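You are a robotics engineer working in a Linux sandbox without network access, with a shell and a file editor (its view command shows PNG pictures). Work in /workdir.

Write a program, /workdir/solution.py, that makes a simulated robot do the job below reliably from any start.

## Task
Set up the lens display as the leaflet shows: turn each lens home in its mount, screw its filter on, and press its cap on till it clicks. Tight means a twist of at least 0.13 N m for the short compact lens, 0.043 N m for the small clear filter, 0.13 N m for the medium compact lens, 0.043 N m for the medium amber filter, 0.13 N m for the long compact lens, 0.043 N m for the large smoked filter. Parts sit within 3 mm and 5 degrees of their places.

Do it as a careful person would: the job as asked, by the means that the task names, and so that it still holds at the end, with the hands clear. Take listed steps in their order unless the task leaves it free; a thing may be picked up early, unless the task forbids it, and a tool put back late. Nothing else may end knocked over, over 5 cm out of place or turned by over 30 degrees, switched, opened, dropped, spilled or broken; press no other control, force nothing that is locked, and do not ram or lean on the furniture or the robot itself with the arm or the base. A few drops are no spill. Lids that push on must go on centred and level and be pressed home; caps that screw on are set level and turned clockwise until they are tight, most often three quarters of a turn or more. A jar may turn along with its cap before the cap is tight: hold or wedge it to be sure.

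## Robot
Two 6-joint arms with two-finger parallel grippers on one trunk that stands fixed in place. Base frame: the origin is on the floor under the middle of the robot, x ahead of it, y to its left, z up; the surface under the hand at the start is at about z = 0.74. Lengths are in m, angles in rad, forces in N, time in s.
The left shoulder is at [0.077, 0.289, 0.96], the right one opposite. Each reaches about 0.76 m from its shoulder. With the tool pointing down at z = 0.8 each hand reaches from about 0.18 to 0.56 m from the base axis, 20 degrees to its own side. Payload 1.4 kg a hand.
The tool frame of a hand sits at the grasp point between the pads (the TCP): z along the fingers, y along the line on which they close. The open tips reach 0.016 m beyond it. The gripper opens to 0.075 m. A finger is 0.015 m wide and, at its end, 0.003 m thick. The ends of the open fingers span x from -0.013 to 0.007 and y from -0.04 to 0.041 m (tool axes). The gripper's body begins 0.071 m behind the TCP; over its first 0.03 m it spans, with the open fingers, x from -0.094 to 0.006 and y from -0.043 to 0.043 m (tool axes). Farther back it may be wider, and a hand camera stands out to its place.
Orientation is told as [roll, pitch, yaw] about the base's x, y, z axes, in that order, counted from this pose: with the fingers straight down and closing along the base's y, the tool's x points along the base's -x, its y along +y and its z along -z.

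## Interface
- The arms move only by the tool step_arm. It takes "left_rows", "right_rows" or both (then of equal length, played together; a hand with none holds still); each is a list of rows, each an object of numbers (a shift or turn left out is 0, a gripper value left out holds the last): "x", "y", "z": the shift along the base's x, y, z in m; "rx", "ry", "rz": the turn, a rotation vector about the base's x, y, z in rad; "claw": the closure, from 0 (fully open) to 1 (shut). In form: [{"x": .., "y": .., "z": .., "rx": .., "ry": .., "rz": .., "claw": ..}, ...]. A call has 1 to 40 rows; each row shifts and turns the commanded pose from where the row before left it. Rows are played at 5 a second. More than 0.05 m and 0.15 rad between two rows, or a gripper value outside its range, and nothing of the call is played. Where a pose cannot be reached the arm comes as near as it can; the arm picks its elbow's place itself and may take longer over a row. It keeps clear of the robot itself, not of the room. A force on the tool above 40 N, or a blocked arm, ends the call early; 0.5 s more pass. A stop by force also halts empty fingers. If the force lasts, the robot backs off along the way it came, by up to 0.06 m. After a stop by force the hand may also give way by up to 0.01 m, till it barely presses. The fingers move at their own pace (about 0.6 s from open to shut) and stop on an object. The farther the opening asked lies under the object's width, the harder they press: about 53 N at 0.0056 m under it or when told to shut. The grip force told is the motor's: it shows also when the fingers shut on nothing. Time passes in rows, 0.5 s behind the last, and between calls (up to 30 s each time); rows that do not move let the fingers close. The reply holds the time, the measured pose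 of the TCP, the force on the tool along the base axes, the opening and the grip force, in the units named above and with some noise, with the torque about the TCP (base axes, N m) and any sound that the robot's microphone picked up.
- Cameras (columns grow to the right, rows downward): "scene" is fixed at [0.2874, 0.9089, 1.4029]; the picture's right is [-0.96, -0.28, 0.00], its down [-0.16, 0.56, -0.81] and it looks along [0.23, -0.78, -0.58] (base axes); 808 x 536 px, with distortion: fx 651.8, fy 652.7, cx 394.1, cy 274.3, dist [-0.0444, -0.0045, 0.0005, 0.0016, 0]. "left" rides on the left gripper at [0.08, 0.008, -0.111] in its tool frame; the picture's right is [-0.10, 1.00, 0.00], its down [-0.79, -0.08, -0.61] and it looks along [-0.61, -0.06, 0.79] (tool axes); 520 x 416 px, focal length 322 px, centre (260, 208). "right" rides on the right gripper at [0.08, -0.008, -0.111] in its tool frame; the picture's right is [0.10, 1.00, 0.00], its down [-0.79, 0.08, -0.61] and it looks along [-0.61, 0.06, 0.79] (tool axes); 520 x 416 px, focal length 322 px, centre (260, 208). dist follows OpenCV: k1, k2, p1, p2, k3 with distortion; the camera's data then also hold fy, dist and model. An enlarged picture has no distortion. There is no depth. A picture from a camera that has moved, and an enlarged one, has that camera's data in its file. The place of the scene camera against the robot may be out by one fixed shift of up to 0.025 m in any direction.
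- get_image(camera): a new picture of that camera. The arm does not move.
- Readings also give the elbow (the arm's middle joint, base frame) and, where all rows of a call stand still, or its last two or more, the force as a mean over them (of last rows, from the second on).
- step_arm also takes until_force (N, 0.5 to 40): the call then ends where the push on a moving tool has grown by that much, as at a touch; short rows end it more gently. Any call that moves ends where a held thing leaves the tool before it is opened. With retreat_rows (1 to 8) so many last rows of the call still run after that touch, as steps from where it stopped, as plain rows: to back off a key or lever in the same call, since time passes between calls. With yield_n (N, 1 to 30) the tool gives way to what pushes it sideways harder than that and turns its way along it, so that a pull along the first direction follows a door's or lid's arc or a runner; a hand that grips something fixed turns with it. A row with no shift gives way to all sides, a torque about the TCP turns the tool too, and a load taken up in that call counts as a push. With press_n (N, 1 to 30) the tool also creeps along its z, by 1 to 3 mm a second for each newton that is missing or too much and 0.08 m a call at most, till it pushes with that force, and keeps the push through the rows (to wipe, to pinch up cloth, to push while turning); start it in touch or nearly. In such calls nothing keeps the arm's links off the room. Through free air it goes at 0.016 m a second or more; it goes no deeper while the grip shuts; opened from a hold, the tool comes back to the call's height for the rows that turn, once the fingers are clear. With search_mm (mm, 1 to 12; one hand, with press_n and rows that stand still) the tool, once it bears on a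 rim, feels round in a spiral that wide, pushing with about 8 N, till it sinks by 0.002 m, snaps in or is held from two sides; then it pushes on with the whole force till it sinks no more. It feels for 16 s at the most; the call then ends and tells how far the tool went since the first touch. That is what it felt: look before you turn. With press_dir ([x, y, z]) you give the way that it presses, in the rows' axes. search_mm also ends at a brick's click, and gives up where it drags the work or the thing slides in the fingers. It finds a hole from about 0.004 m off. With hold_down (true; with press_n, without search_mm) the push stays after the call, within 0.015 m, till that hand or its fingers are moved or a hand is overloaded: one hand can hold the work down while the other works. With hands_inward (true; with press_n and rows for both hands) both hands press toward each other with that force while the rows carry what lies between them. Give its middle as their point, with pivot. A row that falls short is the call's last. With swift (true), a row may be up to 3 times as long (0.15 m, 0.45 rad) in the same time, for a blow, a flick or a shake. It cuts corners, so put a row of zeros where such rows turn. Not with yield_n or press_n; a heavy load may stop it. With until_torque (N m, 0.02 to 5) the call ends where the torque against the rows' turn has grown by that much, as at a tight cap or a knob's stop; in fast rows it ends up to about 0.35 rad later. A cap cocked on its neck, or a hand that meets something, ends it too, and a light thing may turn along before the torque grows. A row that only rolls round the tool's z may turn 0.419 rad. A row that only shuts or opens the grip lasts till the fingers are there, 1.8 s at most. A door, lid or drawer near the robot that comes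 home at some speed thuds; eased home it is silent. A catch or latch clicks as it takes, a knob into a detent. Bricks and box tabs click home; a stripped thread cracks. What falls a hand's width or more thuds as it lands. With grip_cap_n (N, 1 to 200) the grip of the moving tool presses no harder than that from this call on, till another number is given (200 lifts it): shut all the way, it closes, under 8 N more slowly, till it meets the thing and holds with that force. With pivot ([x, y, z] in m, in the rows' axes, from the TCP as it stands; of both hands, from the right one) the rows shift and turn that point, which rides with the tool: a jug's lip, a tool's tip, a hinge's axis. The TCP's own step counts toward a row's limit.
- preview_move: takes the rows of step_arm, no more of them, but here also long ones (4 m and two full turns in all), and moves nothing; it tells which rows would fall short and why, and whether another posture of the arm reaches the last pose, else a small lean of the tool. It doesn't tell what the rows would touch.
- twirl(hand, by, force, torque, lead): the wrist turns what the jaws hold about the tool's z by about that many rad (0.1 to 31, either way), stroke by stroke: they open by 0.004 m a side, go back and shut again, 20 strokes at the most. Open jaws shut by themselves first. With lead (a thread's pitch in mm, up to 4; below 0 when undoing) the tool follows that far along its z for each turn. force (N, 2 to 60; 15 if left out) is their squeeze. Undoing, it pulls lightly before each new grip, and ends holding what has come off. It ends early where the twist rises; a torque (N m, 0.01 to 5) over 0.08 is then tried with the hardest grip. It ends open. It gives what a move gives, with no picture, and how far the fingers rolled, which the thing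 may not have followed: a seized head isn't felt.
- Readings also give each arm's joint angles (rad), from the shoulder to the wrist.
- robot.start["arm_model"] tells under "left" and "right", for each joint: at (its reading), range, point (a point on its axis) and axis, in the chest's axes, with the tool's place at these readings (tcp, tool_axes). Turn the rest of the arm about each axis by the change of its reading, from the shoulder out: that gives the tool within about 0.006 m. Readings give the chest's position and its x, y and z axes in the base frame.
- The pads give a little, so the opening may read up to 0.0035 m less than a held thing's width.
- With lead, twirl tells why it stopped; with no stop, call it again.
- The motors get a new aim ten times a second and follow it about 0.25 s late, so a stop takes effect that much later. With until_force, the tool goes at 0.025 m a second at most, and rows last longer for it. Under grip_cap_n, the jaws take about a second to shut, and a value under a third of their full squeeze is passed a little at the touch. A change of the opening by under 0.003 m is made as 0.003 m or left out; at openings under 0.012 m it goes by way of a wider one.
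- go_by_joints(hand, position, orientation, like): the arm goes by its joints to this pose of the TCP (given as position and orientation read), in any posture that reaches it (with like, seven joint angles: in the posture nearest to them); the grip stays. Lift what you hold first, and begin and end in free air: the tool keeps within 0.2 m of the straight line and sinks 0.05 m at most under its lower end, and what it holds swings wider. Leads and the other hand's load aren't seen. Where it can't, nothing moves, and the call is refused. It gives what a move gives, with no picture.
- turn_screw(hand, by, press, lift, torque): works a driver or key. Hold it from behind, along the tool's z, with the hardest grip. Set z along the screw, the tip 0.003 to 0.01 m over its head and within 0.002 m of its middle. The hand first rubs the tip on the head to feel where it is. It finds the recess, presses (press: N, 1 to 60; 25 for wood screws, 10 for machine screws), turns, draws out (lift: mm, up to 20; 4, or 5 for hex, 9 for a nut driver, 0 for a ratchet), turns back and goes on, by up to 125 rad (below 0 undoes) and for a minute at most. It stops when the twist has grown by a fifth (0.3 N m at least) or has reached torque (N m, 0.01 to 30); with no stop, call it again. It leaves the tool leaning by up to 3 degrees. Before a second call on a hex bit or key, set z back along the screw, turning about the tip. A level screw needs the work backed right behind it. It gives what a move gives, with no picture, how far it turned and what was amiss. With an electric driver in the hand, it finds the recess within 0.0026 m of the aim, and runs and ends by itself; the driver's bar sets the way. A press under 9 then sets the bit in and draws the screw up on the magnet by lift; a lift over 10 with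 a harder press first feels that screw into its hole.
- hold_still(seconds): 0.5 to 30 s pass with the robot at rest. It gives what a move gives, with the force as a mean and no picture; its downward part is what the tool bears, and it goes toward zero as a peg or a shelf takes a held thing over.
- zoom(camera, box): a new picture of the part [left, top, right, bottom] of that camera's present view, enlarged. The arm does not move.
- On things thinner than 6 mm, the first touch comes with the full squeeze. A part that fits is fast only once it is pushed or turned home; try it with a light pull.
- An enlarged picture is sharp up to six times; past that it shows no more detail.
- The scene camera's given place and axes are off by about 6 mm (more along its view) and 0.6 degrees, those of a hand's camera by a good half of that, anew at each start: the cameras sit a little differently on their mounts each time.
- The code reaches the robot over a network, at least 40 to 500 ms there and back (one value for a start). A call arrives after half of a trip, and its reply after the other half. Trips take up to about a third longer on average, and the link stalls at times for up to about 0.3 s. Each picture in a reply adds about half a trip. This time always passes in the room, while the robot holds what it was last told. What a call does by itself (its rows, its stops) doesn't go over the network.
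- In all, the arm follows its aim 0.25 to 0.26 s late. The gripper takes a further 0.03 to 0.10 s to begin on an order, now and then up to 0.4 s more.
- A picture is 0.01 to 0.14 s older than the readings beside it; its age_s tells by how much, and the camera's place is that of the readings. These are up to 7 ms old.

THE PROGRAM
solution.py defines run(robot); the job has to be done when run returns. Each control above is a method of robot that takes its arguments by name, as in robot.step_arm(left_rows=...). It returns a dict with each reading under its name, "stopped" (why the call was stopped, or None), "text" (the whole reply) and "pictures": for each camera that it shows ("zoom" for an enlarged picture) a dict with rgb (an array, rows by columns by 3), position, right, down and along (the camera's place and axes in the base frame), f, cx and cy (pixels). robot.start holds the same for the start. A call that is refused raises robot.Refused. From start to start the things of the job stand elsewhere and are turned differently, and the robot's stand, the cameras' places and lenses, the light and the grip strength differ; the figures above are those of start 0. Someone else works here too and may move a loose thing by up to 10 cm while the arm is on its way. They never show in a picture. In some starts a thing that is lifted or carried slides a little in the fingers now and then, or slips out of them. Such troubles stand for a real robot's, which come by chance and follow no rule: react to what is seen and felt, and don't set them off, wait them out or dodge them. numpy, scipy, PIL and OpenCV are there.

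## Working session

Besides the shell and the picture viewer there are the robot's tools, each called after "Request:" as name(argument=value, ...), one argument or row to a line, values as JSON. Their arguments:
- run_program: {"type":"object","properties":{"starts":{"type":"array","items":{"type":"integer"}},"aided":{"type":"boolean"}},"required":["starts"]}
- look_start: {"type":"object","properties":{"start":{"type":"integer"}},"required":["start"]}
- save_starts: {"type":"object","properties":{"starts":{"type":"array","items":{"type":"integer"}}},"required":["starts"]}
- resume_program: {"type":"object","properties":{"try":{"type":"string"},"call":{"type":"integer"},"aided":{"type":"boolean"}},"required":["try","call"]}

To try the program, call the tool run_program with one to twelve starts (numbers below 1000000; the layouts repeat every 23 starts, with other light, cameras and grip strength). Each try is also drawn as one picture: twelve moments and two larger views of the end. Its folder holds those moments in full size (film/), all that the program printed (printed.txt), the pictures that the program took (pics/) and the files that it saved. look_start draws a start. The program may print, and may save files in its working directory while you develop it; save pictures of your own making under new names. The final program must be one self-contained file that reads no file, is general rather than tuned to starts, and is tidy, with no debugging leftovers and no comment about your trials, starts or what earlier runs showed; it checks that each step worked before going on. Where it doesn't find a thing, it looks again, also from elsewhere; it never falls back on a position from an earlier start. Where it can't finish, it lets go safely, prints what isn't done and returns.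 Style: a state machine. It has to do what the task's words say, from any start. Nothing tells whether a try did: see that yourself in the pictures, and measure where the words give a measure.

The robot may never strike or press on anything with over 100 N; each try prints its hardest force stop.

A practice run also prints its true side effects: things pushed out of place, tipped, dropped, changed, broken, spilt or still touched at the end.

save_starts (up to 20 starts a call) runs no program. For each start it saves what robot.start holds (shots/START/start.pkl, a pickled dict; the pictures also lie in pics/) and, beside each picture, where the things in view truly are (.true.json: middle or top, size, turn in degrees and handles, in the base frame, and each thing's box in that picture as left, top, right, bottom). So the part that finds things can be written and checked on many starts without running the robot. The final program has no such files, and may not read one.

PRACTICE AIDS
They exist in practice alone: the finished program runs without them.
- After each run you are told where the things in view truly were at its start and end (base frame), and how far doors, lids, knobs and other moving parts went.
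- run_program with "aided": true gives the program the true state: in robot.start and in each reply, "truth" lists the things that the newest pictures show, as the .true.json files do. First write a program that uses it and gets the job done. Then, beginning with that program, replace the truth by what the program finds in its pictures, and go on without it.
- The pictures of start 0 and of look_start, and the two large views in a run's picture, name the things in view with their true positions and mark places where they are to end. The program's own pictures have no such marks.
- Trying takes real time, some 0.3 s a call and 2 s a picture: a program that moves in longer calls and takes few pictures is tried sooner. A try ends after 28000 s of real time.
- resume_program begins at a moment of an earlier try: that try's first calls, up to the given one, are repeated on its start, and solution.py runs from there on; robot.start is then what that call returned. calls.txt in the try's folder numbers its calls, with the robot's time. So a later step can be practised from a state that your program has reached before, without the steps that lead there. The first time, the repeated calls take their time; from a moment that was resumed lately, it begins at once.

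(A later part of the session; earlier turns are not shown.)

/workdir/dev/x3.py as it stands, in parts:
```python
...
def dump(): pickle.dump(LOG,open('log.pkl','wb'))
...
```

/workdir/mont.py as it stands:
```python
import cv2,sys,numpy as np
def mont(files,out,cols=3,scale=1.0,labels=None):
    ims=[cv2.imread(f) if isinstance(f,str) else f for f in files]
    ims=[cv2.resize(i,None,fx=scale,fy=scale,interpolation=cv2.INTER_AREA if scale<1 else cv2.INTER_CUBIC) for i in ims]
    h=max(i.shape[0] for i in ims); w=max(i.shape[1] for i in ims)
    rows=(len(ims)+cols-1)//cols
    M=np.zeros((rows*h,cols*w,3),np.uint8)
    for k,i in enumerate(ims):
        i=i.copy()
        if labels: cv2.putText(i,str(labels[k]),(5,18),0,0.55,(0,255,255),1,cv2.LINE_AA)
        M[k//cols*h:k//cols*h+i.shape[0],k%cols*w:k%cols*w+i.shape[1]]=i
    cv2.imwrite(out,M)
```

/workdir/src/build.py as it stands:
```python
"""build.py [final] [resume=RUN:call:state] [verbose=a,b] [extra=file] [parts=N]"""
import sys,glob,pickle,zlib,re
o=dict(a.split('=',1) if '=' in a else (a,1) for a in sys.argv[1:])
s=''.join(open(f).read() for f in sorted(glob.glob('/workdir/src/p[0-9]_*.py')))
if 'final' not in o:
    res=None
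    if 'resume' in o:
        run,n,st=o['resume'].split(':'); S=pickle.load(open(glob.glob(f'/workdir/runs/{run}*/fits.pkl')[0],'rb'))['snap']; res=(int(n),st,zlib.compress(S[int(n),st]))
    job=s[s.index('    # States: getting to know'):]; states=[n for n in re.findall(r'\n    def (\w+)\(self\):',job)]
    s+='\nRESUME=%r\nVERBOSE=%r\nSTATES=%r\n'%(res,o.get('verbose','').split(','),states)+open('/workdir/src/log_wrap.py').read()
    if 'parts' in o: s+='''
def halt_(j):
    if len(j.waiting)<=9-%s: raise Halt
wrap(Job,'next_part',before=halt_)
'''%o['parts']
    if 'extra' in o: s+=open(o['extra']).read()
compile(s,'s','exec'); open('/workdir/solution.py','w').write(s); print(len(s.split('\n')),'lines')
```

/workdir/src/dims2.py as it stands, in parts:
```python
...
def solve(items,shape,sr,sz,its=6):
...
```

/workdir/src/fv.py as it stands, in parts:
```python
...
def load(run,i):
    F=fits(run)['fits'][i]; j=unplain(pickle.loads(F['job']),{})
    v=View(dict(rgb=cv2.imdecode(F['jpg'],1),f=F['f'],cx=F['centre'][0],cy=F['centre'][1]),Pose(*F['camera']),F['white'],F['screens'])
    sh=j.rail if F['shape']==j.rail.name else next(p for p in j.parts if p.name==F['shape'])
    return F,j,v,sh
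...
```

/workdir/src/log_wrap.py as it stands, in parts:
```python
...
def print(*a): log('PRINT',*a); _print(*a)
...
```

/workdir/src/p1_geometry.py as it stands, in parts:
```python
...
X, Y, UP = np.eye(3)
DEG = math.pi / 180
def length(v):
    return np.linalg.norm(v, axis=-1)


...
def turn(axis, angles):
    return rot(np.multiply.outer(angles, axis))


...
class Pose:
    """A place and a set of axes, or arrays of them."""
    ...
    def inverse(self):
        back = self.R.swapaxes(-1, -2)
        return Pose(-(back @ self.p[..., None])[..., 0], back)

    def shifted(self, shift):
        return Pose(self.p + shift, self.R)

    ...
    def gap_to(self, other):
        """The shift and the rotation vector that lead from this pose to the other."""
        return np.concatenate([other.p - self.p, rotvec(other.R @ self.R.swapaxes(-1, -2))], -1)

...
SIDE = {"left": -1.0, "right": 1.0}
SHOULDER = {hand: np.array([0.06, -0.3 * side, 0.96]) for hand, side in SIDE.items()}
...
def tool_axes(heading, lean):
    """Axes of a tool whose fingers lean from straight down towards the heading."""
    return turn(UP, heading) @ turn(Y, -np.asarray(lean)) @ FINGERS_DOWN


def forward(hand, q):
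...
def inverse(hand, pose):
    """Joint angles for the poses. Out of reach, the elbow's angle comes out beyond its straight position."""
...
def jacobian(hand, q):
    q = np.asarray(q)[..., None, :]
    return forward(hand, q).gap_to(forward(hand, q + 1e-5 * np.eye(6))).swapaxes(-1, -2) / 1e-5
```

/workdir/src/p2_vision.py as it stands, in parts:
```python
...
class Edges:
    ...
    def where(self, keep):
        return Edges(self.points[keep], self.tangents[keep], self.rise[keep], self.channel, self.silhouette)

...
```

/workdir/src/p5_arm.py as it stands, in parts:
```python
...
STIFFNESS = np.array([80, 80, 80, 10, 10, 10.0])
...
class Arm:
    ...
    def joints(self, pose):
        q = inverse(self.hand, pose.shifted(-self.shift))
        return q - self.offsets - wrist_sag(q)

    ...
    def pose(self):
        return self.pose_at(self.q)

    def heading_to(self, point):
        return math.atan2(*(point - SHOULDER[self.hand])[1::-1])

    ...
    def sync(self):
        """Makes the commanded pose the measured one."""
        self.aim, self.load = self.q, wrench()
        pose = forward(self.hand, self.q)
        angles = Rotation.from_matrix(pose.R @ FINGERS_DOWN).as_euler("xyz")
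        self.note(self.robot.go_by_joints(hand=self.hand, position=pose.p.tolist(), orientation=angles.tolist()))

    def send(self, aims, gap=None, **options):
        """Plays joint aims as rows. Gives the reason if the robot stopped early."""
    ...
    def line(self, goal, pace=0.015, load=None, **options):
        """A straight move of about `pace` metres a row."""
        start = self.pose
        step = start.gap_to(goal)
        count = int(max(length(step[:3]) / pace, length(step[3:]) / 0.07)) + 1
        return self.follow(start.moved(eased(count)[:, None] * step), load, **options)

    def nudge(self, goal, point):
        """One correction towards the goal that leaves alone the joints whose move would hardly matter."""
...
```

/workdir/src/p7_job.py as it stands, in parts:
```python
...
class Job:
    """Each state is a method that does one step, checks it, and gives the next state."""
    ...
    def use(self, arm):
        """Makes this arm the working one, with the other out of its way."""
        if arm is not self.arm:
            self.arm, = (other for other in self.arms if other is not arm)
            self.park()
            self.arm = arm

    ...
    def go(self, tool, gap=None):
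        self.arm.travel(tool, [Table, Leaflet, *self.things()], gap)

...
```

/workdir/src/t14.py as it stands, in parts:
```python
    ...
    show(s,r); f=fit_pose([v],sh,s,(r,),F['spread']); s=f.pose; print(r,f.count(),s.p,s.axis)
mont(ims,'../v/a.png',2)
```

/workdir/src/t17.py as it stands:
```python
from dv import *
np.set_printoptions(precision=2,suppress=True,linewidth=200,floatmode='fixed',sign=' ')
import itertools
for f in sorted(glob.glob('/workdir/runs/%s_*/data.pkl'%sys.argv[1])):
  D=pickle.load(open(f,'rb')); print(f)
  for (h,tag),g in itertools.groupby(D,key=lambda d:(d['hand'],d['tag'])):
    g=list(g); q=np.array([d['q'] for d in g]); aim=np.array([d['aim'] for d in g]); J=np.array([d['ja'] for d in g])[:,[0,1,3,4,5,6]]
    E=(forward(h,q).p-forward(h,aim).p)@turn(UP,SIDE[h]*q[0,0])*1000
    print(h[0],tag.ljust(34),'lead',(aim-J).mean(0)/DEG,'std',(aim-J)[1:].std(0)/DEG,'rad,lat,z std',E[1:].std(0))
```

```bash
cd /workdir/src; python t17.py 027
```

```text
/workdir/runs/027_start16/data.pkl
l 134[-3, 0]                         lead [ 0.05  0.06  0.40 -0.15 -0.15 -0.02] std [ 0.12  0.05  0.12  0.13  0.03  0.08] rad,lat,z std [ 0.61  0.79  0.56]
l 134[-2.5, -2.5, 0]                 lead [ 0.12  0.02  0.46 -0.29 -0.14 -0.11] std [ 0.13  0.05  0.22  0.23  0.02  0.04] rad,lat,z std [ 0.58  0.82  0.83]
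l 134[-4, -4, 0]                     lead [ 0.30  0.04  0.63 -0.39 -0.14 -0.07] std [ 0.09  0.06  0.42  0.33  0.03  0.06] rad,lat,z std [ 0.81  0.56  1.62]
l 134[-4, -4, -2, 0]                 lead [ 0.33 -0.05  0.60 -0.43 -0.13 -0.05] std [ 0.06  0.05  0.22  0.20  0.00  0.05] rad,lat,z std [ 0.80  0.47  0.98]
l 134[-4, -4, -2.5, -1.2, -0.4, 0]   lead [ 0.21 -0.10  0.76 -0.49 -0.13 -0.21] std [ 0.09  0.05  0.32  0.25  0.00  0.08] rad,lat,z std [ 0.62  0.68  1.33]
l all[-3, 0]                         lead [ 0.04  0.75  0.17  0.04  0.27  0.01] std [ 0.10  0.21  0.28  0.36  0.07  0.16] rad,lat,z std [ 0.86  0.76  1.26]
l all[-2.5, -2.5, 0]                 lead [ 0.25  0.80  0.75 -0.38  0.24  0.24] std [ 0.19  0.20  0.31  0.27  0.10  0.13] rad,lat,z std [ 0.72  1.17  1.15]
l all[-4, -4, 0]                     lead [ 0.28  0.84  0.67 -0.25  0.29  0.05] std [ 0.13  0.39  0.70  0.47  0.07  0.17] rad,lat,z std [ 1.22  0.95  1.24]
l all[-4, -4, -2, 0]                 lead [ 0.40  0.76  0.41 -0.27  0.30  0.27] std [ 0.11  0.38  0.56  0.31  0.10  0.14] rad,lat,z std [ 1.10  0.67  0.60]
l all[-4, -4, -2.5, -1.2, -0.4, 0]   lead [ 0.28  0.62  0.46 -0.31  0.44  0.19] std [ 0.13  0.19  0.19  0.16  0.13  0.14] rad,lat,z std [ 0.48  0.70  1.23]
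r 134[-3, 0]                         lead [ 0.07 -0.06  0.99 -0.75  0.18 -0.04] std [ 0.12  0.07  0.23  0.23  0.08  0.09] rad,lat,z std [ 0.70  1.10  0.82]
r 134[-2.5, -2.5, 0]                 lead [ 0.14 -0.25  0.31 -0.37  0.08 -0.09] std [ 0.09  0.06  0.58  0.40  0.04  0.05] rad,lat,z std [ 0.81  0.63  2.51]
r 134[-4, -4, 0]                     lead [ 0.27 -0.22  0.55 -0.54 -0.01 -0.10] std [ 0.12  0.00  0.52  0.37  0.08  0.00] rad,lat,z std [ 0.98  0.88  2.28]
r 134[-4, -4, -2, 0]                 lead [ 0.27 -0.42  1.05 -0.80 -0.01 -0.08] std [ 0.10  0.06  0.55  0.42  0.09  0.05] rad,lat,z std [ 0.62  1.07  2.56]
r 134[-4, -4, -2.5, -1.2, -0.4, 0]   lead [ 0.33 -0.44  1.24 -0.97  0.07 -0.06] std [ 0.05  0.05  0.32  0.21  0.05  0.06] rad,lat,z std [ 0.58  0.56  1.59]
r all[-3, 0]                         lead [ 0.12  0.59  0.75 -0.58  0.19  0.16] std [ 0.10  0.53  1.12  0.58  0.11  0.18] rad,lat,z std [ 2.24  0.82  2.44]
r all[-2.5, -2.5, 0]                 lead [ 0.07  0.41  1.00 -0.62  0.25  0.06] std [ 0.09  0.39  0.96  0.51  0.09  0.10] rad,lat,z std [ 1.54  0.64  3.05]
r all[-4, -4, 0]                     lead [ 0.17  0.69  1.49 -0.76  0.18  0.01] std [ 0.17  0.73  1.20  0.60  0.20  0.22] rad,lat,z std [ 1.66  1.49  2.53]
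r all[-4, -4, -2, 0]                 lead [ 0.15  0.94  0.59 -0.35  0.18  0.12] std [ 0.15  0.35  0.61  0.39  0.07  0.12] rad,lat,z std [ 1.07  1.20  2.39]
r all[-4, -4, -2.5, -1.2, -0.4, 0]   lead [ 0.17  0.50  0.74 -0.49  0.24  0.09] std [ 0.11  0.39  0.73  0.40  0.13  0.05] rad,lat,z std [ 1.06  1.04  1.46]
/workdir/runs/027_start22/data.pkl
l 134[-3, 0]                         lead [ 0.12  0.14  0.44 -0.25 -0.01 -0.13] std [ 0.11  0.02  0.18  0.21  0.00  0.07] rad,lat,z std [ 0.58  0.67  0.63]
l 134[-2.5, -2.5, 0]                 lead [ 0.28  0.13  0.47 -0.34 -0.01 -0.02] std [ 0.10  0.03  0.17  0.20  0.00  0.04] rad,lat,z std [ 0.52  0.74  0.69]
l 134[-4, -4, 0]                     lead [ 0.40  0.12  0.45 -0.29 -0.01 -0.09] std [ 0.10  0.03  0.17  0.13  0.00  0.05] rad,lat,z std [ 0.25  0.50  0.63]
l 134[-4, -4, -2, 0]                 lead [ 0.35  0.10  0.57 -0.40 -0.01 -0.01] std [ 0.09  0.02  0.23  0.19  0.00  0.04] rad,lat,z std [ 0.42  0.53  0.94]
l 134[-4, -4, -2.5, -1.2, -0.4, 0]   lead [ 0.34  0.08  0.76 -0.56 -0.01 -0.08] std [ 0.08  0.04  0.20  0.13  0.00  0.05] rad,lat,z std [ 0.56  0.29  0.73]
l all[-3, 0]                         lead [ 0.12  0.75  0.56 -0.25  0.21  0.11] std [ 0.10  0.11  0.20  0.16  0.12  0.18] rad,lat,z std [ 0.82  0.78  0.38]
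l all[-2.5, -2.5, 0]                 lead [ 0.21  0.90  0.27 -0.05  0.18  0.17] std [ 0.07  0.18  0.15  0.17  0.11  0.05] rad,lat,z std [ 0.86  0.44  1.11]
l all[-4, -4, 0]                     lead [ 0.43  0.89  0.51 -0.14  0.23  0.37] std [ 0.11  0.15  0.25  0.21  0.14  0.08] rad,lat,z std [ 0.39  0.58  0.45]
l all[-4, -4, -2, 0]                 lead [ 0.39  0.87  0.29 -0.17  0.35  0.37] std [ 0.09  0.16  0.20  0.16  0.11  0.14] rad,lat,z std [ 0.46  0.58  0.60]
l all[-4, -4, -2.5, -1.2, -0.4, 0]   lead [ 0.41  0.62  0.32 -0.15  0.33  0.47] std [ 0.10  0.08  0.13  0.10  0.12  0.14] rad,lat,z std [ 0.32  0.34  0.56]
r 134[-3, 0]                         lead [ 0.12  0.13  0.47 -0.44  0.10  0.05] std [ 0.12  0.05  0.28  0.26  0.06  0.06] rad,lat,z std [ 0.87  0.93  1.23]
r 134[-2.5, -2.5, 0]                 lead [ 0.14  0.06  0.49 -0.42 -0.03 -0.09] std [ 0.04  0.08  0.45  0.33  0.05  0.04] rad,lat,z std [ 0.44  0.44  1.61]
r 134[-4, -4, 0]                     lead [ 0.21  0.02  0.64 -0.56 -0.07 -0.11] std [ 0.06  0.05  0.37  0.36  0.06  0.04] rad,lat,z std [ 0.54  0.60  1.67]
r 134[-4, -4, -2, 0]                 lead [ 0.23 -0.07  0.71 -0.60 -0.10 -0.11] std [ 0.06  0.05  0.51  0.36  0.05  0.04] rad,lat,z std [ 0.68  0.53  2.18]
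r 134[-4, -4, -2.5, -1.2, -0.4, 0]   lead [ 0.28 -0.07  0.81 -0.69  0.05 -0.10] std [ 0.06  0.02  0.26  0.20  0.06  0.04] rad,lat,z std [ 0.30  0.44  1.16]
r all[-3, 0]                         lead [ 0.17  0.86  0.27 -0.20  0.24  0.20] std [ 0.12  0.24  0.38  0.28  0.11  0.10] rad,lat,z std [ 1.11  1.10  1.26]
r all[-2.5, -2.5, 0]                 lead [ 0.20  0.70  0.43 -0.18  0.23  0.18] std [ 0.08  0.21  0.30  0.32  0.15  0.09] rad,lat,z std [ 0.84  0.72  2.11]
r all[-4, -4, 0]                     lead [ 0.30  0.98  0.67 -0.21  0.24  0.18] std [ 0.11  0.33  0.57  0.40  0.12  0.16] rad,lat,z std [ 0.97  0.88  2.33]
r all[-4, -4, -2, 0]                 lead [ 0.22  0.79  0.44 -0.19  0.27  0.13] std [ 0.08  0.25  0.37  0.17  0.12  0.07] rad,lat,z std [ 0.84  0.70  2.18]
r all[-4, -4, -2.5, -1.2, -0.4, 0]   lead [ 0.15  0.52  0.46 -0.30  0.24  0.07] std [ 0.05  0.20  0.29  0.18  0.15  0.06] rad,lat,z std [ 0.87  0.33  2.06]
```

```bash
cd /workdir/src; cat > t18.py <<'EOF'
from dv import *
np.set_printoptions(precision=2,suppress=True,linewidth=200,floatmode='fixed',sign=' ')
for s in (16,20,22):
    D=pickle.load(open(f'/workdir/runs/025_start{s}/data.pkl','rb'))
    for h in SIDE:
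        g=[d for d in D if d['hand']==h and d['tag']=='ramp']
        Fp=np.array([-np.linalg.solve(jacobian(h,d['q1']).T,STIFFNESS*(d['aims'][-1]-d['q1']))[:3] for d in g]); F=np.array([d['F'] for d in g])
        print(s,h,'std pred',Fp.std(0),'std read',F.std(0),'corr',[round(np.corrcoef(Fp[:,k],F[:,k])[0,1],2) for k in range(3)])
        if s==16 and h=='left':
            for a,b,d in list(zip(Fp,F,g))[29:58]: print('   ',a,b,(d['q1']-d['q0'])/DEG)
EOF
python t18.py
```

```text
16 left std pred [ 6.30  2.03  1.32] std read [ 1.14  0.55  0.57] corr [np.float64(0.45), np.float64(0.42), np.float64(-0.04)]
    [-6.02  1.78  0.19] [-0.60  0.50  0.60] [ 0.06  0.03  0.30 -0.09  0.13  0.06]
    [-7.21  2.27 -0.09] [-0.50  0.10  0.30] [ 0.03  0.14 -0.04  0.01  0.01  0.02]
    [-3.82  1.46 -0.07] [-1.50 -0.30  0.50] [ 0.05  0.64 -0.16  0.09  0.01  0.05]
    [-7.00  2.58 -0.54] [ 0.70  0.10  0.10] [-0.00 -0.05  0.02 -0.03  0.00 -0.00]
    [-6.55  2.32 -0.49] [-1.50 -0.60 -0.10] [ 0.11  0.27 -0.11  0.13  0.49  0.10]
    [-2.17  1.15  0.41] [-1.60  0.60  0.20] [ 0.06  0.48 -0.33  0.25  0.09  0.12]
    [-4.39  1.87  0.18] [-0.40  0.20  0.10] [ 0.04  0.02 -0.03  0.01 -0.07  0.14]
    [-1.77  0.97  0.60] [-1.50  0.60  0.40] [-0.02 -0.02 -0.01  0.03 -0.01 -0.02]
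    [ 0.92 -0.01  0.98] [-0.50 -0.50 -0.10] [-0.01  0.01  0.00  0.05 -0.00 -0.00]
    [ 2.67 -0.40  1.19] [ 0.50  0.40 -0.20] [-0.11 -0.07  0.04 -0.03 -0.11  0.00]
    [ 2.61 -0.71  0.71] [ 0.20 -0.30  0.10] [ 0.02 -0.07  0.18 -0.16  0.12  0.02]
    [-2.59  0.43 -2.25] [ 0.80 -0.50  0.30] [ 0.02  0.05  0.68 -0.61 -0.03 -0.09]
    [-1.44  0.03 -2.24] [ 0.10 -0.50  0.30] [-0.06 -0.08  0.09 -0.01  0.02  0.05]
    [ 1.06 -0.89 -1.83] [ 2.50 -1.10  0.20] [-0.01 -0.05 -0.03 -0.10  0.00 -0.01]
    [ 5.85 -1.94 -0.48] [ 3.20 -0.90 -0.50] [-0.13 -0.06 -0.21  0.14 -0.10 -0.28]
    [10.61 -3.36  0.42] [ 0.30 -0.20 -0.90] [-0.03  0.09 -0.13  0.15 -0.01 -0.03]
    [ 5.66 -2.12 -0.72] [-1.60  0.70 -1.20] [-0.04 -0.48  0.36 -0.51 -0.04 -0.15]
    [ 8.63 -2.96 -0.16] [ 1.50  0.30  0.10] [-0.06 -0.02 -0.04  0.05 -0.02 -0.06]
    [10.82 -3.40  0.29] [ 0.80 -0.80  0.40] [-0.08 -0.09 -0.01 -0.07 -0.28 -0.29]
    [ 7.88 -2.36 -0.16] [ 0.60  0.30 -1.00] [-0.00 -0.01  0.02 -0.01  0.06 -0.00]
    [ 2.72 -0.84 -1.45] [ 1.80 -1.10  0.30] [ 0.03 -0.04  0.19 -0.26  0.01  0.03]
    [ 3.85 -0.77 -0.62] [-0.20  0.10 -1.00] [-0.03  0.13 -0.22  0.49 -0.13 -0.02]
    [ 0.14  0.56 -1.24] [ 1.80 -0.60  0.80] [-0.03 -0.06  0.07 -0.06 -0.01 -0.02]
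    [-1.32  0.95 -1.42] [-1.30  0.00 -0.40] [ 0.04  0.09 -0.05  0.02  0.17  0.31]
    [-4.01  1.34 -1.60] [-0.80  0.00 -0.20] [ 0.20 -0.03 -0.01  0.16  0.10 -0.03]
    [-6.79  2.36 -2.07] [-0.90  0.20  0.00] [-0.04  0.01  0.02 -0.04 -0.07  0.29]
    [-10.53   3.47  -2.63] [ 1.90 -0.20  0.00] [ 0.05 -0.08  0.05 -0.08  0.00 -0.00]
    [-11.32   4.10  -2.59] [-1.60  0.80 -0.40] [-0.05  0.12 -0.07  0.24 -0.02 -0.04]
    [-14.78   5.03  -3.22] [-0.60  0.40 -0.40] [ 0.05 -0.01  0.06 -0.05  0.06  0.32]
16 right std pred [ 6.42  2.12  1.29] std read [ 1.14  0.58  0.56] corr [np.float64(0.31), np.float64(0.21), np.float64(-0.08)]
20 left std pred [ 5.70  1.92  0.88] std read [ 1.22  0.54  0.57] corr [np.float64(0.48), np.float64(0.32), np.float64(-0.27)]
20 right std pred [ 6.67  2.26  1.24] std read [ 1.17  0.57  0.57] corr [np.float64(0.47), np.float64(0.46), np.float64(-0.01)]
22 left std pred [ 6.36  2.13  0.90] std read [ 0.96  0.52  0.49] corr [np.float64(0.41), np.float64(0.43), np.float64(-0.11)]
22 right std pred [ 6.96  2.31  1.15] std read [ 1.22  0.64  0.53] corr [np.float64(0.42), np.float64(0.49), np.float64(0.12)]
```

```bash
cd /workdir/src; cat > x_fric.py <<'EOF'

DATA=[]
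def survey(j):
    for a in j.arms: a.sync()
    S=np.array([0.25,1.05,0.55,0.5,0.55,0.45])*DEG
    a=j.arms[1]; r,lean=0.5,0.3
    j.use(a); h=0.25*SIDE[a.hand]; g=Pose(SHOULDER[a.hand]*[1,1,0]+turn(UP,h)@[r,0,0.89],tool_axes(h,lean)); j.go(g); base=a.joints(g)
    def rec(tag):
        r_=a.reply; DATA.append(dict(hand=a.hand,tag=tag,aim=a.aim.copy(),q=a.q.copy(),ja=r_[a.hand+'_joint angles'],t=r_['clock'],F=r_[a.hand+'_ft_force']))
    for k,st in ((0,0.03),(1,0.06),(2,0.06),(3,0.06),(4,0.06),(5,0.06)):
        a.send([a.q])
        for i in range(32): a.send([a.aim+np.eye(6)[k]*st*DEG]); rec('j%d'%(k+1))
    for name,d in (('z',UP*0.0003),('r',turn(UP,h)@X*-0.0003)):
        a.send([a.q])
        for i in range(32): a.send([inverse(a.hand,forward(a.hand,a.aim).shifted(d))]); rec(name)
    pickle.dump(DATA,open('data.pkl','wb')); return None
Job.survey=survey
EOF
python build.py extra=x_fric.py; cat > t16.py <<'EOF'
from dv import *
import itertools
W,H=390,200
ims=[]
D=pickle.load(open(glob.glob(f'/workdir/runs/{sys.argv[1]}*/data.pkl')[0],'rb'))
for tag,g in itertools.groupby(D,key=lambda d:d['tag']):
    g=list(g); A=np.array([d['aim'] for d in g])/DEG; J=np.array([d['ja'] for d in g])[:,[0,1,3,4,5,6]]/DEG; Q=np.array([d['q'] for d in g])
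    h=g[0]['hand']; Rh=turn(UP,SIDE[h]*Q[0,0]); P=forward(h,Q).p@Rh*1000; PA=forward(h,A*DEG).p@Rh*1000
    for V,VA,sc in ((J,A,45),(P,PA,8)):
        im=np.full((H,W,3),255,np.uint8); x=np.arange(len(g))*11+15
        for k in range(V.shape[1]):
            col=[(255,0,0),(0,160,0),(0,0,255),(200,0,200),(0,160,200),(0,0,0)][k]
            for v,th in ((V[:,k],2),(VA[:,k],1)):
                cv2.polylines(im,[np.int32(np.c_[x,H/2-(v-V[0,k])*sc])],False,col,th,cv2.LINE_AA)
        cv2.putText(im,tag+(' joints 45px/deg' if sc==45 else ' rad(b) lat(g) z(r) 8px/mm'),(5,H-6),0,0.45,(0,0,0),1,cv2.LINE_AA); cv2.rectangle(im,(0,0),(W,H),(0,0,0)); ims.append(im)
mont(ims,'../v/a.png',4)
EOF
```

```text
1869 lines
```

Request:
run_program(
  starts=[16],
)

```text
start 16: the program ran to its end; ended at 259 s after 268 calls; force stops 0; side effects: none; picture: runs/028_start16/film.png
truly, at the start (base frame, m): lens display rail middle [0.474, 0.047, 0.752], turned -10.0 degrees; short compact lens middle [0.575, 0.272, 0.76], turned 24.0 degrees; small clear filter middle [0.47, -0.28, 0.759], turned -111.0 degrees; small pinch cap middle [0.534, -0.189, 0.759], turned -106.0 degrees; medium compact lens middle [0.351, 0.242, 0.767], turned -63.0 degrees; medium amber filter middle [0.445, -0.122, 0.759], turned -91.0 degrees; medium pinch cap middle [0.547, -0.268, 0.759], turned -92.0 degrees; long compact lens middle [0.656, 0.465, 0.769], turned 38.0 degrees; large smoked filter middle [0.457, -0.201, 0.759], turned -71.0 degrees; large pinch cap middle [0.522, -0.11, 0.759], turned -78.0 degrees; filter board middle [0.496, -0.195, 0.747], turned -81.0 degrees
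truly, at the end (base frame, m): lens display rail middle [0.474, 0.047, 0.752], turned -10.0 degrees; short compact lens middle [0.575, 0.272, 0.76], turned 24.0 degrees; small clear filter middle [0.47, -0.28, 0.759], turned -111.0 degrees; small pinch cap middle [0.534, -0.189, 0.759], turned -106.0 degrees; medium compact lens middle [0.351, 0.242, 0.767], turned -63.0 degrees; medium amber filter middle [0.445, -0.122, 0.759], turned -91.0 degrees; medium pinch cap middle [0.547, -0.268, 0.759], turned -92.0 degrees; long compact lens middle [0.656, 0.465, 0.769], turned 38.0 degrees; large smoked filter middle [0.457, -0.201, 0.759], turned -71.0 degrees; large pinch cap middle [0.522, -0.11, 0.759], turned -78.0 degrees; filter board middle [0.496, -0.195, 0.747], turned -81.0 degrees; lens holder middle [0.535, 0.42, 0.747], turned -122.0 degrees
Not done: short lens, medium lens, long lens, clear filter, amber filter, smoked filter, small cap, medium cap, large cap
```

```bash
cd /workdir/src; python t16.py 028
```

```text
(no output)
```

View /workdir/v/a.png

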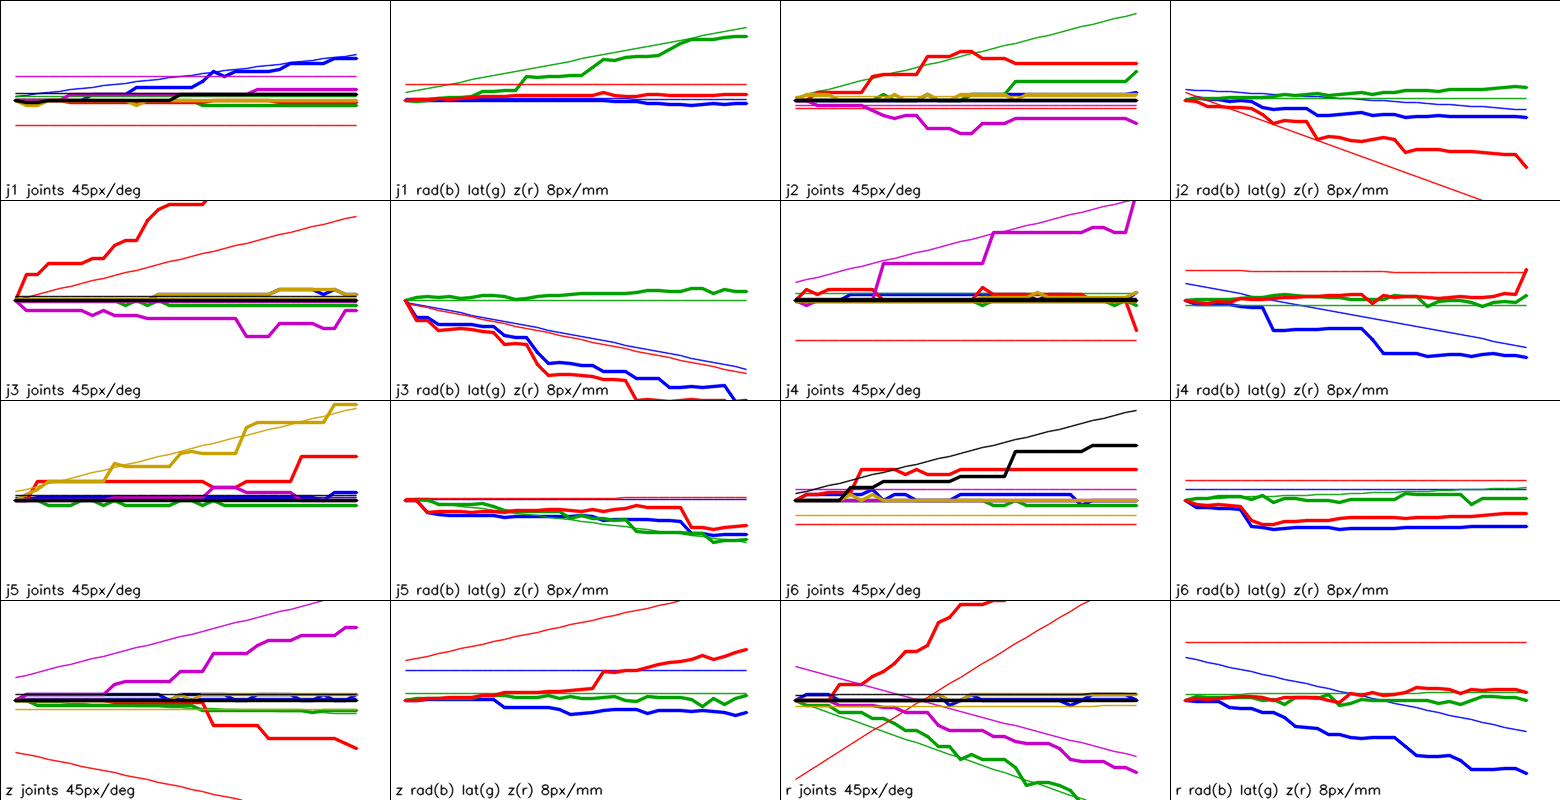

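```bash
cd /workdir/src; cat > x_fric.py <<'EOF'

DATA=[]
def ctl(a,goal,kind,tol=np.array([0.001,0.001,0.0008])):
    H=turn(UP,a.heading_to(goal.p)); boost=np.ones(3); last=None; tr=[]
    for n in range(25):
        e=(goal.p-a.pose.p)@H; tr.append(e)
        if (np.abs(e)<tol).all(): break
        if kind=='old': a.nudge(goal,np.zeros(3)); continue
        if last is not None:
            stuck=(e*np.sign(last)>np.abs(last)-0.0004)&(np.abs(last)>tol*0.6)
            boost=np.where(stuck,boost*(1.35 if 'g' in kind else 1),1)
        last=e
        d=np.sign(e)*np.minimum(np.maximum(0.7*np.abs(e),0.0006)*boost,np.maximum(np.abs(e),0.002))*(np.abs(e)>tol*0.6)
        J=jacobian(a.hand,a.q)
        if kind[0]=='c': step=np.linalg.solve(J,np.r_[H@d,0,0,0])
        else:
            W=np.diag({'w':[1,0.3,2,2,0.5,2],'v':[1,1,1,0.5,0.2,0.2]}[kind[0]]); step=W@J[:3].T@np.linalg.solve(J[:3]@W@J[:3].T,H@d)
        a.send([a.aim+step])
    return np.array(tr)
def survey(j):
    for a in j.arms: a.sync()
    for a,(r,lean) in zip(j.arms,((0.40,0.05),(0.52,0.35))):
        j.use(a); h=0.25*SIDE[a.hand]; g=Pose(SHOULDER[a.hand]*[1,1,0]+turn(UP,h)@[r,0,0.86],tool_axes(h,lean)); j.go(g)
        for kind in ('old','c','cg','w','wg','vg'):
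            rng=np.random.default_rng(1)
            for k in range(6):
                g2=g.shifted(rng.normal(size=3)*0.004); a.line(g2.shifted(g2.axis*-0.03+rng.normal(size=3)*0.002)); a.line(g2.shifted(UP*0.003),pace=0.008)
                tr=ctl(a,g2,kind); rt=length(a.pose.gap_to(g2)[3:]); a.send([a.aim]*4)
                DATA.append(dict(hand=a.hand,tag=kind,tr=tr,after=(g2.p-a.pose.p)@turn(UP,h),rot=rt))
    pickle.dump(DATA,open('data.pkl','wb')); return None
Job.survey=survey
EOF
python build.py extra=x_fric.py; cat > t17.py <<'EOF'
from dv import *
np.set_printoptions(precision=1,suppress=True,linewidth=200,floatmode='fixed',sign=' ')
R={}
for f in sorted(glob.glob('/workdir/runs/%s_*/data.pkl'%sys.argv[1])):
  for d in pickle.load(open(f,'rb')): R.setdefault((d['hand'],d['tag']),[]).append(d)
for k,g in R.items():
    n=np.array([len(d['tr'])-1 for d in g])
    print(k,'mean %.1f'%n.mean(),np.sort(n),'after rms',np.sqrt(np.mean([d['after']**2 for d in g],0))*1000,'rot %.1f'%(np.mean([d['rot'] for d in g])/DEG),'deepest %.1f'%(1000*max(d['tr'][:,2].max() for d in g)))
EOF
```

```text
1883 lines
```

Request:
run_program(
  starts=[16,20,22],
)

```text
start 16: the program ran to its end; ended at 694 s after 602 calls; force stops 0; side effects: none; picture: runs/029_start16/film.png
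truly, at the start (base frame, m): lens display rail middle [0.474, 0.047, 0.752], turned -10.0 degrees; short compact lens middle [0.575, 0.272, 0.76], turned 24.0 degrees; small clear filter middle [0.47, -0.28, 0.759], turned -111.0 degrees; small pinch cap middle [0.534, -0.189, 0.759], turned -106.0 degrees; medium compact lens middle [0.351, 0.242, 0.767], turned -63.0 degrees; medium amber filter middle [0.445, -0.122, 0.759], turned -91.0 degrees; medium pinch cap middle [0.547, -0.268, 0.759], turned -92.0 degrees; long compact lens middle [0.656, 0.465, 0.769], turned 38.0 degrees; large smoked filter middle [0.457, -0.201, 0.759], turned -71.0 degrees; large pinch cap middle [0.522, -0.11, 0.759], turned -78.0 degrees; filter board middle [0.496, -0.195, 0.747], turned -81.0 degrees
truly, at the end (base frame, m): lens display rail middle [0.474, 0.047, 0.752], turned -10.0 degrees; short compact lens middle [0.575, 0.272, 0.76], turned 24.0 degrees; small clear filter middle [0.47, -0.28, 0.759], turned -111.0 degrees; small pinch cap middle [0.534, -0.189, 0.759], turned -106.0 degrees; medium compact lens middle [0.351, 0.242, 0.767], turned -63.0 degrees; medium amber filter middle [0.445, -0.122, 0.759], turned -91.0 degrees; medium pinch cap middle [0.547, -0.268, 0.759], turned -92.0 degrees; long compact lens middle [0.656, 0.465, 0.769], turned 38.0 degrees; large smoked filter middle [0.457, -0.201, 0.759], turned -71.0 degrees; large pinch cap middle [0.522, -0.11, 0.759], turned -78.0 degrees; filter board middle [0.496, -0.195, 0.747], turned -81.0 degrees; lens holder middle [0.535, 0.42, 0.747], turned -122.0 degrees; leaflet middle [0.79, 0.171, 0.873], turned -83.0 degrees
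Not done: short lens, medium lens, long lens, clear filter, amber filter, smoked filter, small cap, medium cap, large cap

start 20: the program ran to its end; ended at 603 s after 621 calls; force stops 0; side effects: none; picture: runs/029_start20/film.png
truly, at the start (base frame, m): lens display rail middle [0.476, 0.074, 0.752], turned 95.0 degrees; short compact lens middle [0.71, 0.402, 0.76], turned 156.0 degrees; small clear filter middle [0.508, -0.365, 0.759], turned -84.0 degrees; small pinch cap middle [0.524, -0.255, 0.759], turned -79.0 degrees; medium compact lens middle [0.343, 0.279, 0.767], turned -165.0 degrees; medium amber filter middle [0.414, -0.236, 0.759], turned -64.0 degrees; medium pinch cap middle [0.571, -0.319, 0.759], turned -65.0 degrees; long compact lens middle [0.393, 0.488, 0.769], turned 87.0 degrees; large smoked filter middle [0.461, -0.301, 0.759], turned -44.0 degrees; large pinch cap middle [0.477, -0.19, 0.759], turned -51.0 degrees; lens holder middle [0.535, 0.37, 0.747], turned -122.0 degrees; filter board middle [0.492, -0.278, 0.747], turned -54.0 degrees
truly, at the end (base frame, m): lens display rail middle [0.476, 0.074, 0.752], turned 95.0 degrees; short compact lens middle [0.71, 0.402, 0.76], turned 156.0 degrees; small clear filter middle [0.508, -0.365, 0.759], turned -84.0 degrees; small pinch cap middle [0.524, -0.255, 0.759], turned -79.0 degrees; medium compact lens middle [0.343, 0.279, 0.767], turned -165.0 degrees; medium amber filter middle [0.414, -0.236, 0.759], turned -64.0 degrees; medium pinch cap middle [0.571, -0.319, 0.759], turned -65.0 degrees; long compact lens middle [0.393, 0.488, 0.769], turned 87.0 degrees; large smoked filter middle [0.461, -0.301, 0.759], turned -44.0 degrees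; large pinch cap middle [0.477, -0.19, 0.759], turned -51.0 degrees; filter board middle [0.492, -0.278, 0.747], turned -54.0 degrees; leaflet middle [0.812, 0.127, 0.873], turned -94.0 degrees; lens holder middle [0.535, 0.37, 0.747], turned -122.0 degrees
Not done: short lens, medium lens, long lens, clear filter, amber filter, smoked filter, small cap, medium cap, large cap

start 22: the program ran to its end; ended at 687 s after 531 calls; force stops 0; side effects: none; picture: runs/029_start22/film.png
truly, at the start (base frame, m): lens display rail middle [0.399, 0.104, 0.752], turned -179.0 degrees; short compact lens middle [0.58, 0.478, 0.76], turned 160.0 degrees; small clear filter middle [0.485, -0.217, 0.759], turned -69.0 degrees; small pinch cap middle [0.473, -0.106, 0.759], turned -64.0 degrees; medium compact lens middle [0.436, 0.457, 0.767], turned 172.0 degrees; medium amber filter middle [0.362, -0.115, 0.759], turned -49.0 degrees; medium pinch cap middle [0.535, -0.157, 0.759], turned -50.0 degrees; long compact lens middle [0.405, 0.192, 0.769], turned -133.0 degrees; large smoked filter middle [0.424, -0.166, 0.759], turned -29.0 degrees; large pinch cap middle [0.411, -0.055, 0.759], turned -36.0 degrees; lens holder middle [0.568, 0.286, 0.747], turned -135.0 degrees; filter board middle [0.448, -0.136, 0.747], turned -39.0 degrees
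truly, at the end (base frame, m): lens display rail middle [0.399, 0.104, 0.752], turned -179.0 degrees; short compact lens middle [0.58, 0.478, 0.76], turned 160.0 degrees; small clear filter middle [0.485, -0.217, 0.759], turned -69.0 degrees; small pinch cap middle [0.473, -0.106, 0.759], turned -64.0 degrees; medium compact lens middle [0.436, 0.457, 0.767], turned 172.0 degrees; medium pinch cap middle [0.535, -0.157, 0.759], turned -50.0 degrees; long compact lens middle [0.405, 0.192, 0.769], turned -133.0 degrees; large smoked filter middle [0.424, -0.166, 0.759], turned -29.0 degrees; large pinch cap middle [0.411, -0.055, 0.759], turned -36.0 degrees; filter board middle [0.448, -0.136, 0.747], turned -39.0 degrees; leaflet middle [0.802, 0.089, 0.873], turned -93.0 degrees
Not done: short lens, medium lens, long lens, clear filter, amber filter, smoked filter, small cap, medium cap, large cap
```

```bash
cd /workdir/src; python t17.py 029
```

```text
('left', 'old') mean 2.7 [ 1  1  1  1  2  2  2  2  2  2  2  3  3  3  4  5  6  7] after rms [ 0.5  0.5  0.5] rot 0.2 deepest 2.5
('left', 'c') mean 4.4 [  1   1   1   2   2   2   2   2   3   3   3   3   3   6   8   8  10  20] after rms [ 0.5  0.3  0.5] rot 0.2 deepest 2.6
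('left', 'cg') mean 4.5 [  1   1   1   1   2   2   2   2   2   2   2   3   3   3   7  11  12  24] after rms [ 0.6  0.4  0.5] rot 0.2 deepest 4.9
('left', 'w') mean 3.1 [  1   1   1   1   1   2   2   2   2   2   2   2   2   3   5   5  10  12] after rms [ 0.6  0.3  0.5] rot 0.2 deepest 3.0
('left', 'wg') mean 2.4 [ 1  1  1  1  2  2  2  2  2  2  2  3  3  3  3  3  4  6] after rms [ 0.5  0.3  0.4] rot 0.2 deepest 1.8
('left', 'vg') mean 3.2 [ 1  1  1  1  1  1  1  1  2  2  2  2  3  6  6  9  9  9] after rms [ 0.6  0.3  0.5] rot 0.2 deepest 3.4
('right', 'old') mean 4.4 [  1   1   1   1   2   3   3   3   3   3   3   4   4   5   5   6  15  17] after rms [ 0.5  0.5  0.5] rot 0.2 deepest 6.1
('right', 'c') mean 10.1 [  1   1   2   2   2   6   6   7   8   8   9   9  10  18  21  23  24  24] after rms [ 0.6  0.4  0.8] rot 0.4 deepest 6.7
('right', 'cg') mean 5.2 [  0   1   1   1   1   1   2   2   2   4   5   7   9  11  11  12  12  12] after rms [ 0.6  0.4  0.6] rot 0.3 deepest 14.1
('right', 'w') mean 5.9 [  1   1   2   2   2   2   4   5   5   6   6   7   8   8  10  12  12  13] after rms [ 0.5  0.5  0.5] rot 0.3 deepest 5.2
('right', 'wg') mean 5.2 [  0   1   1   1   2   2   2   2   4   4   4   5   5   7  11  12  13  17] after rms [ 0.6  0.3  0.5] rot 0.3 deepest 5.3
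('right', 'vg') mean 9.1 [  1   2   2   3   3   4   6   6   9   9  10  11  14  14  15  17  19  19] after rms [ 0.5  0.4  0.6] rot 0.3 deepest 5.3
```

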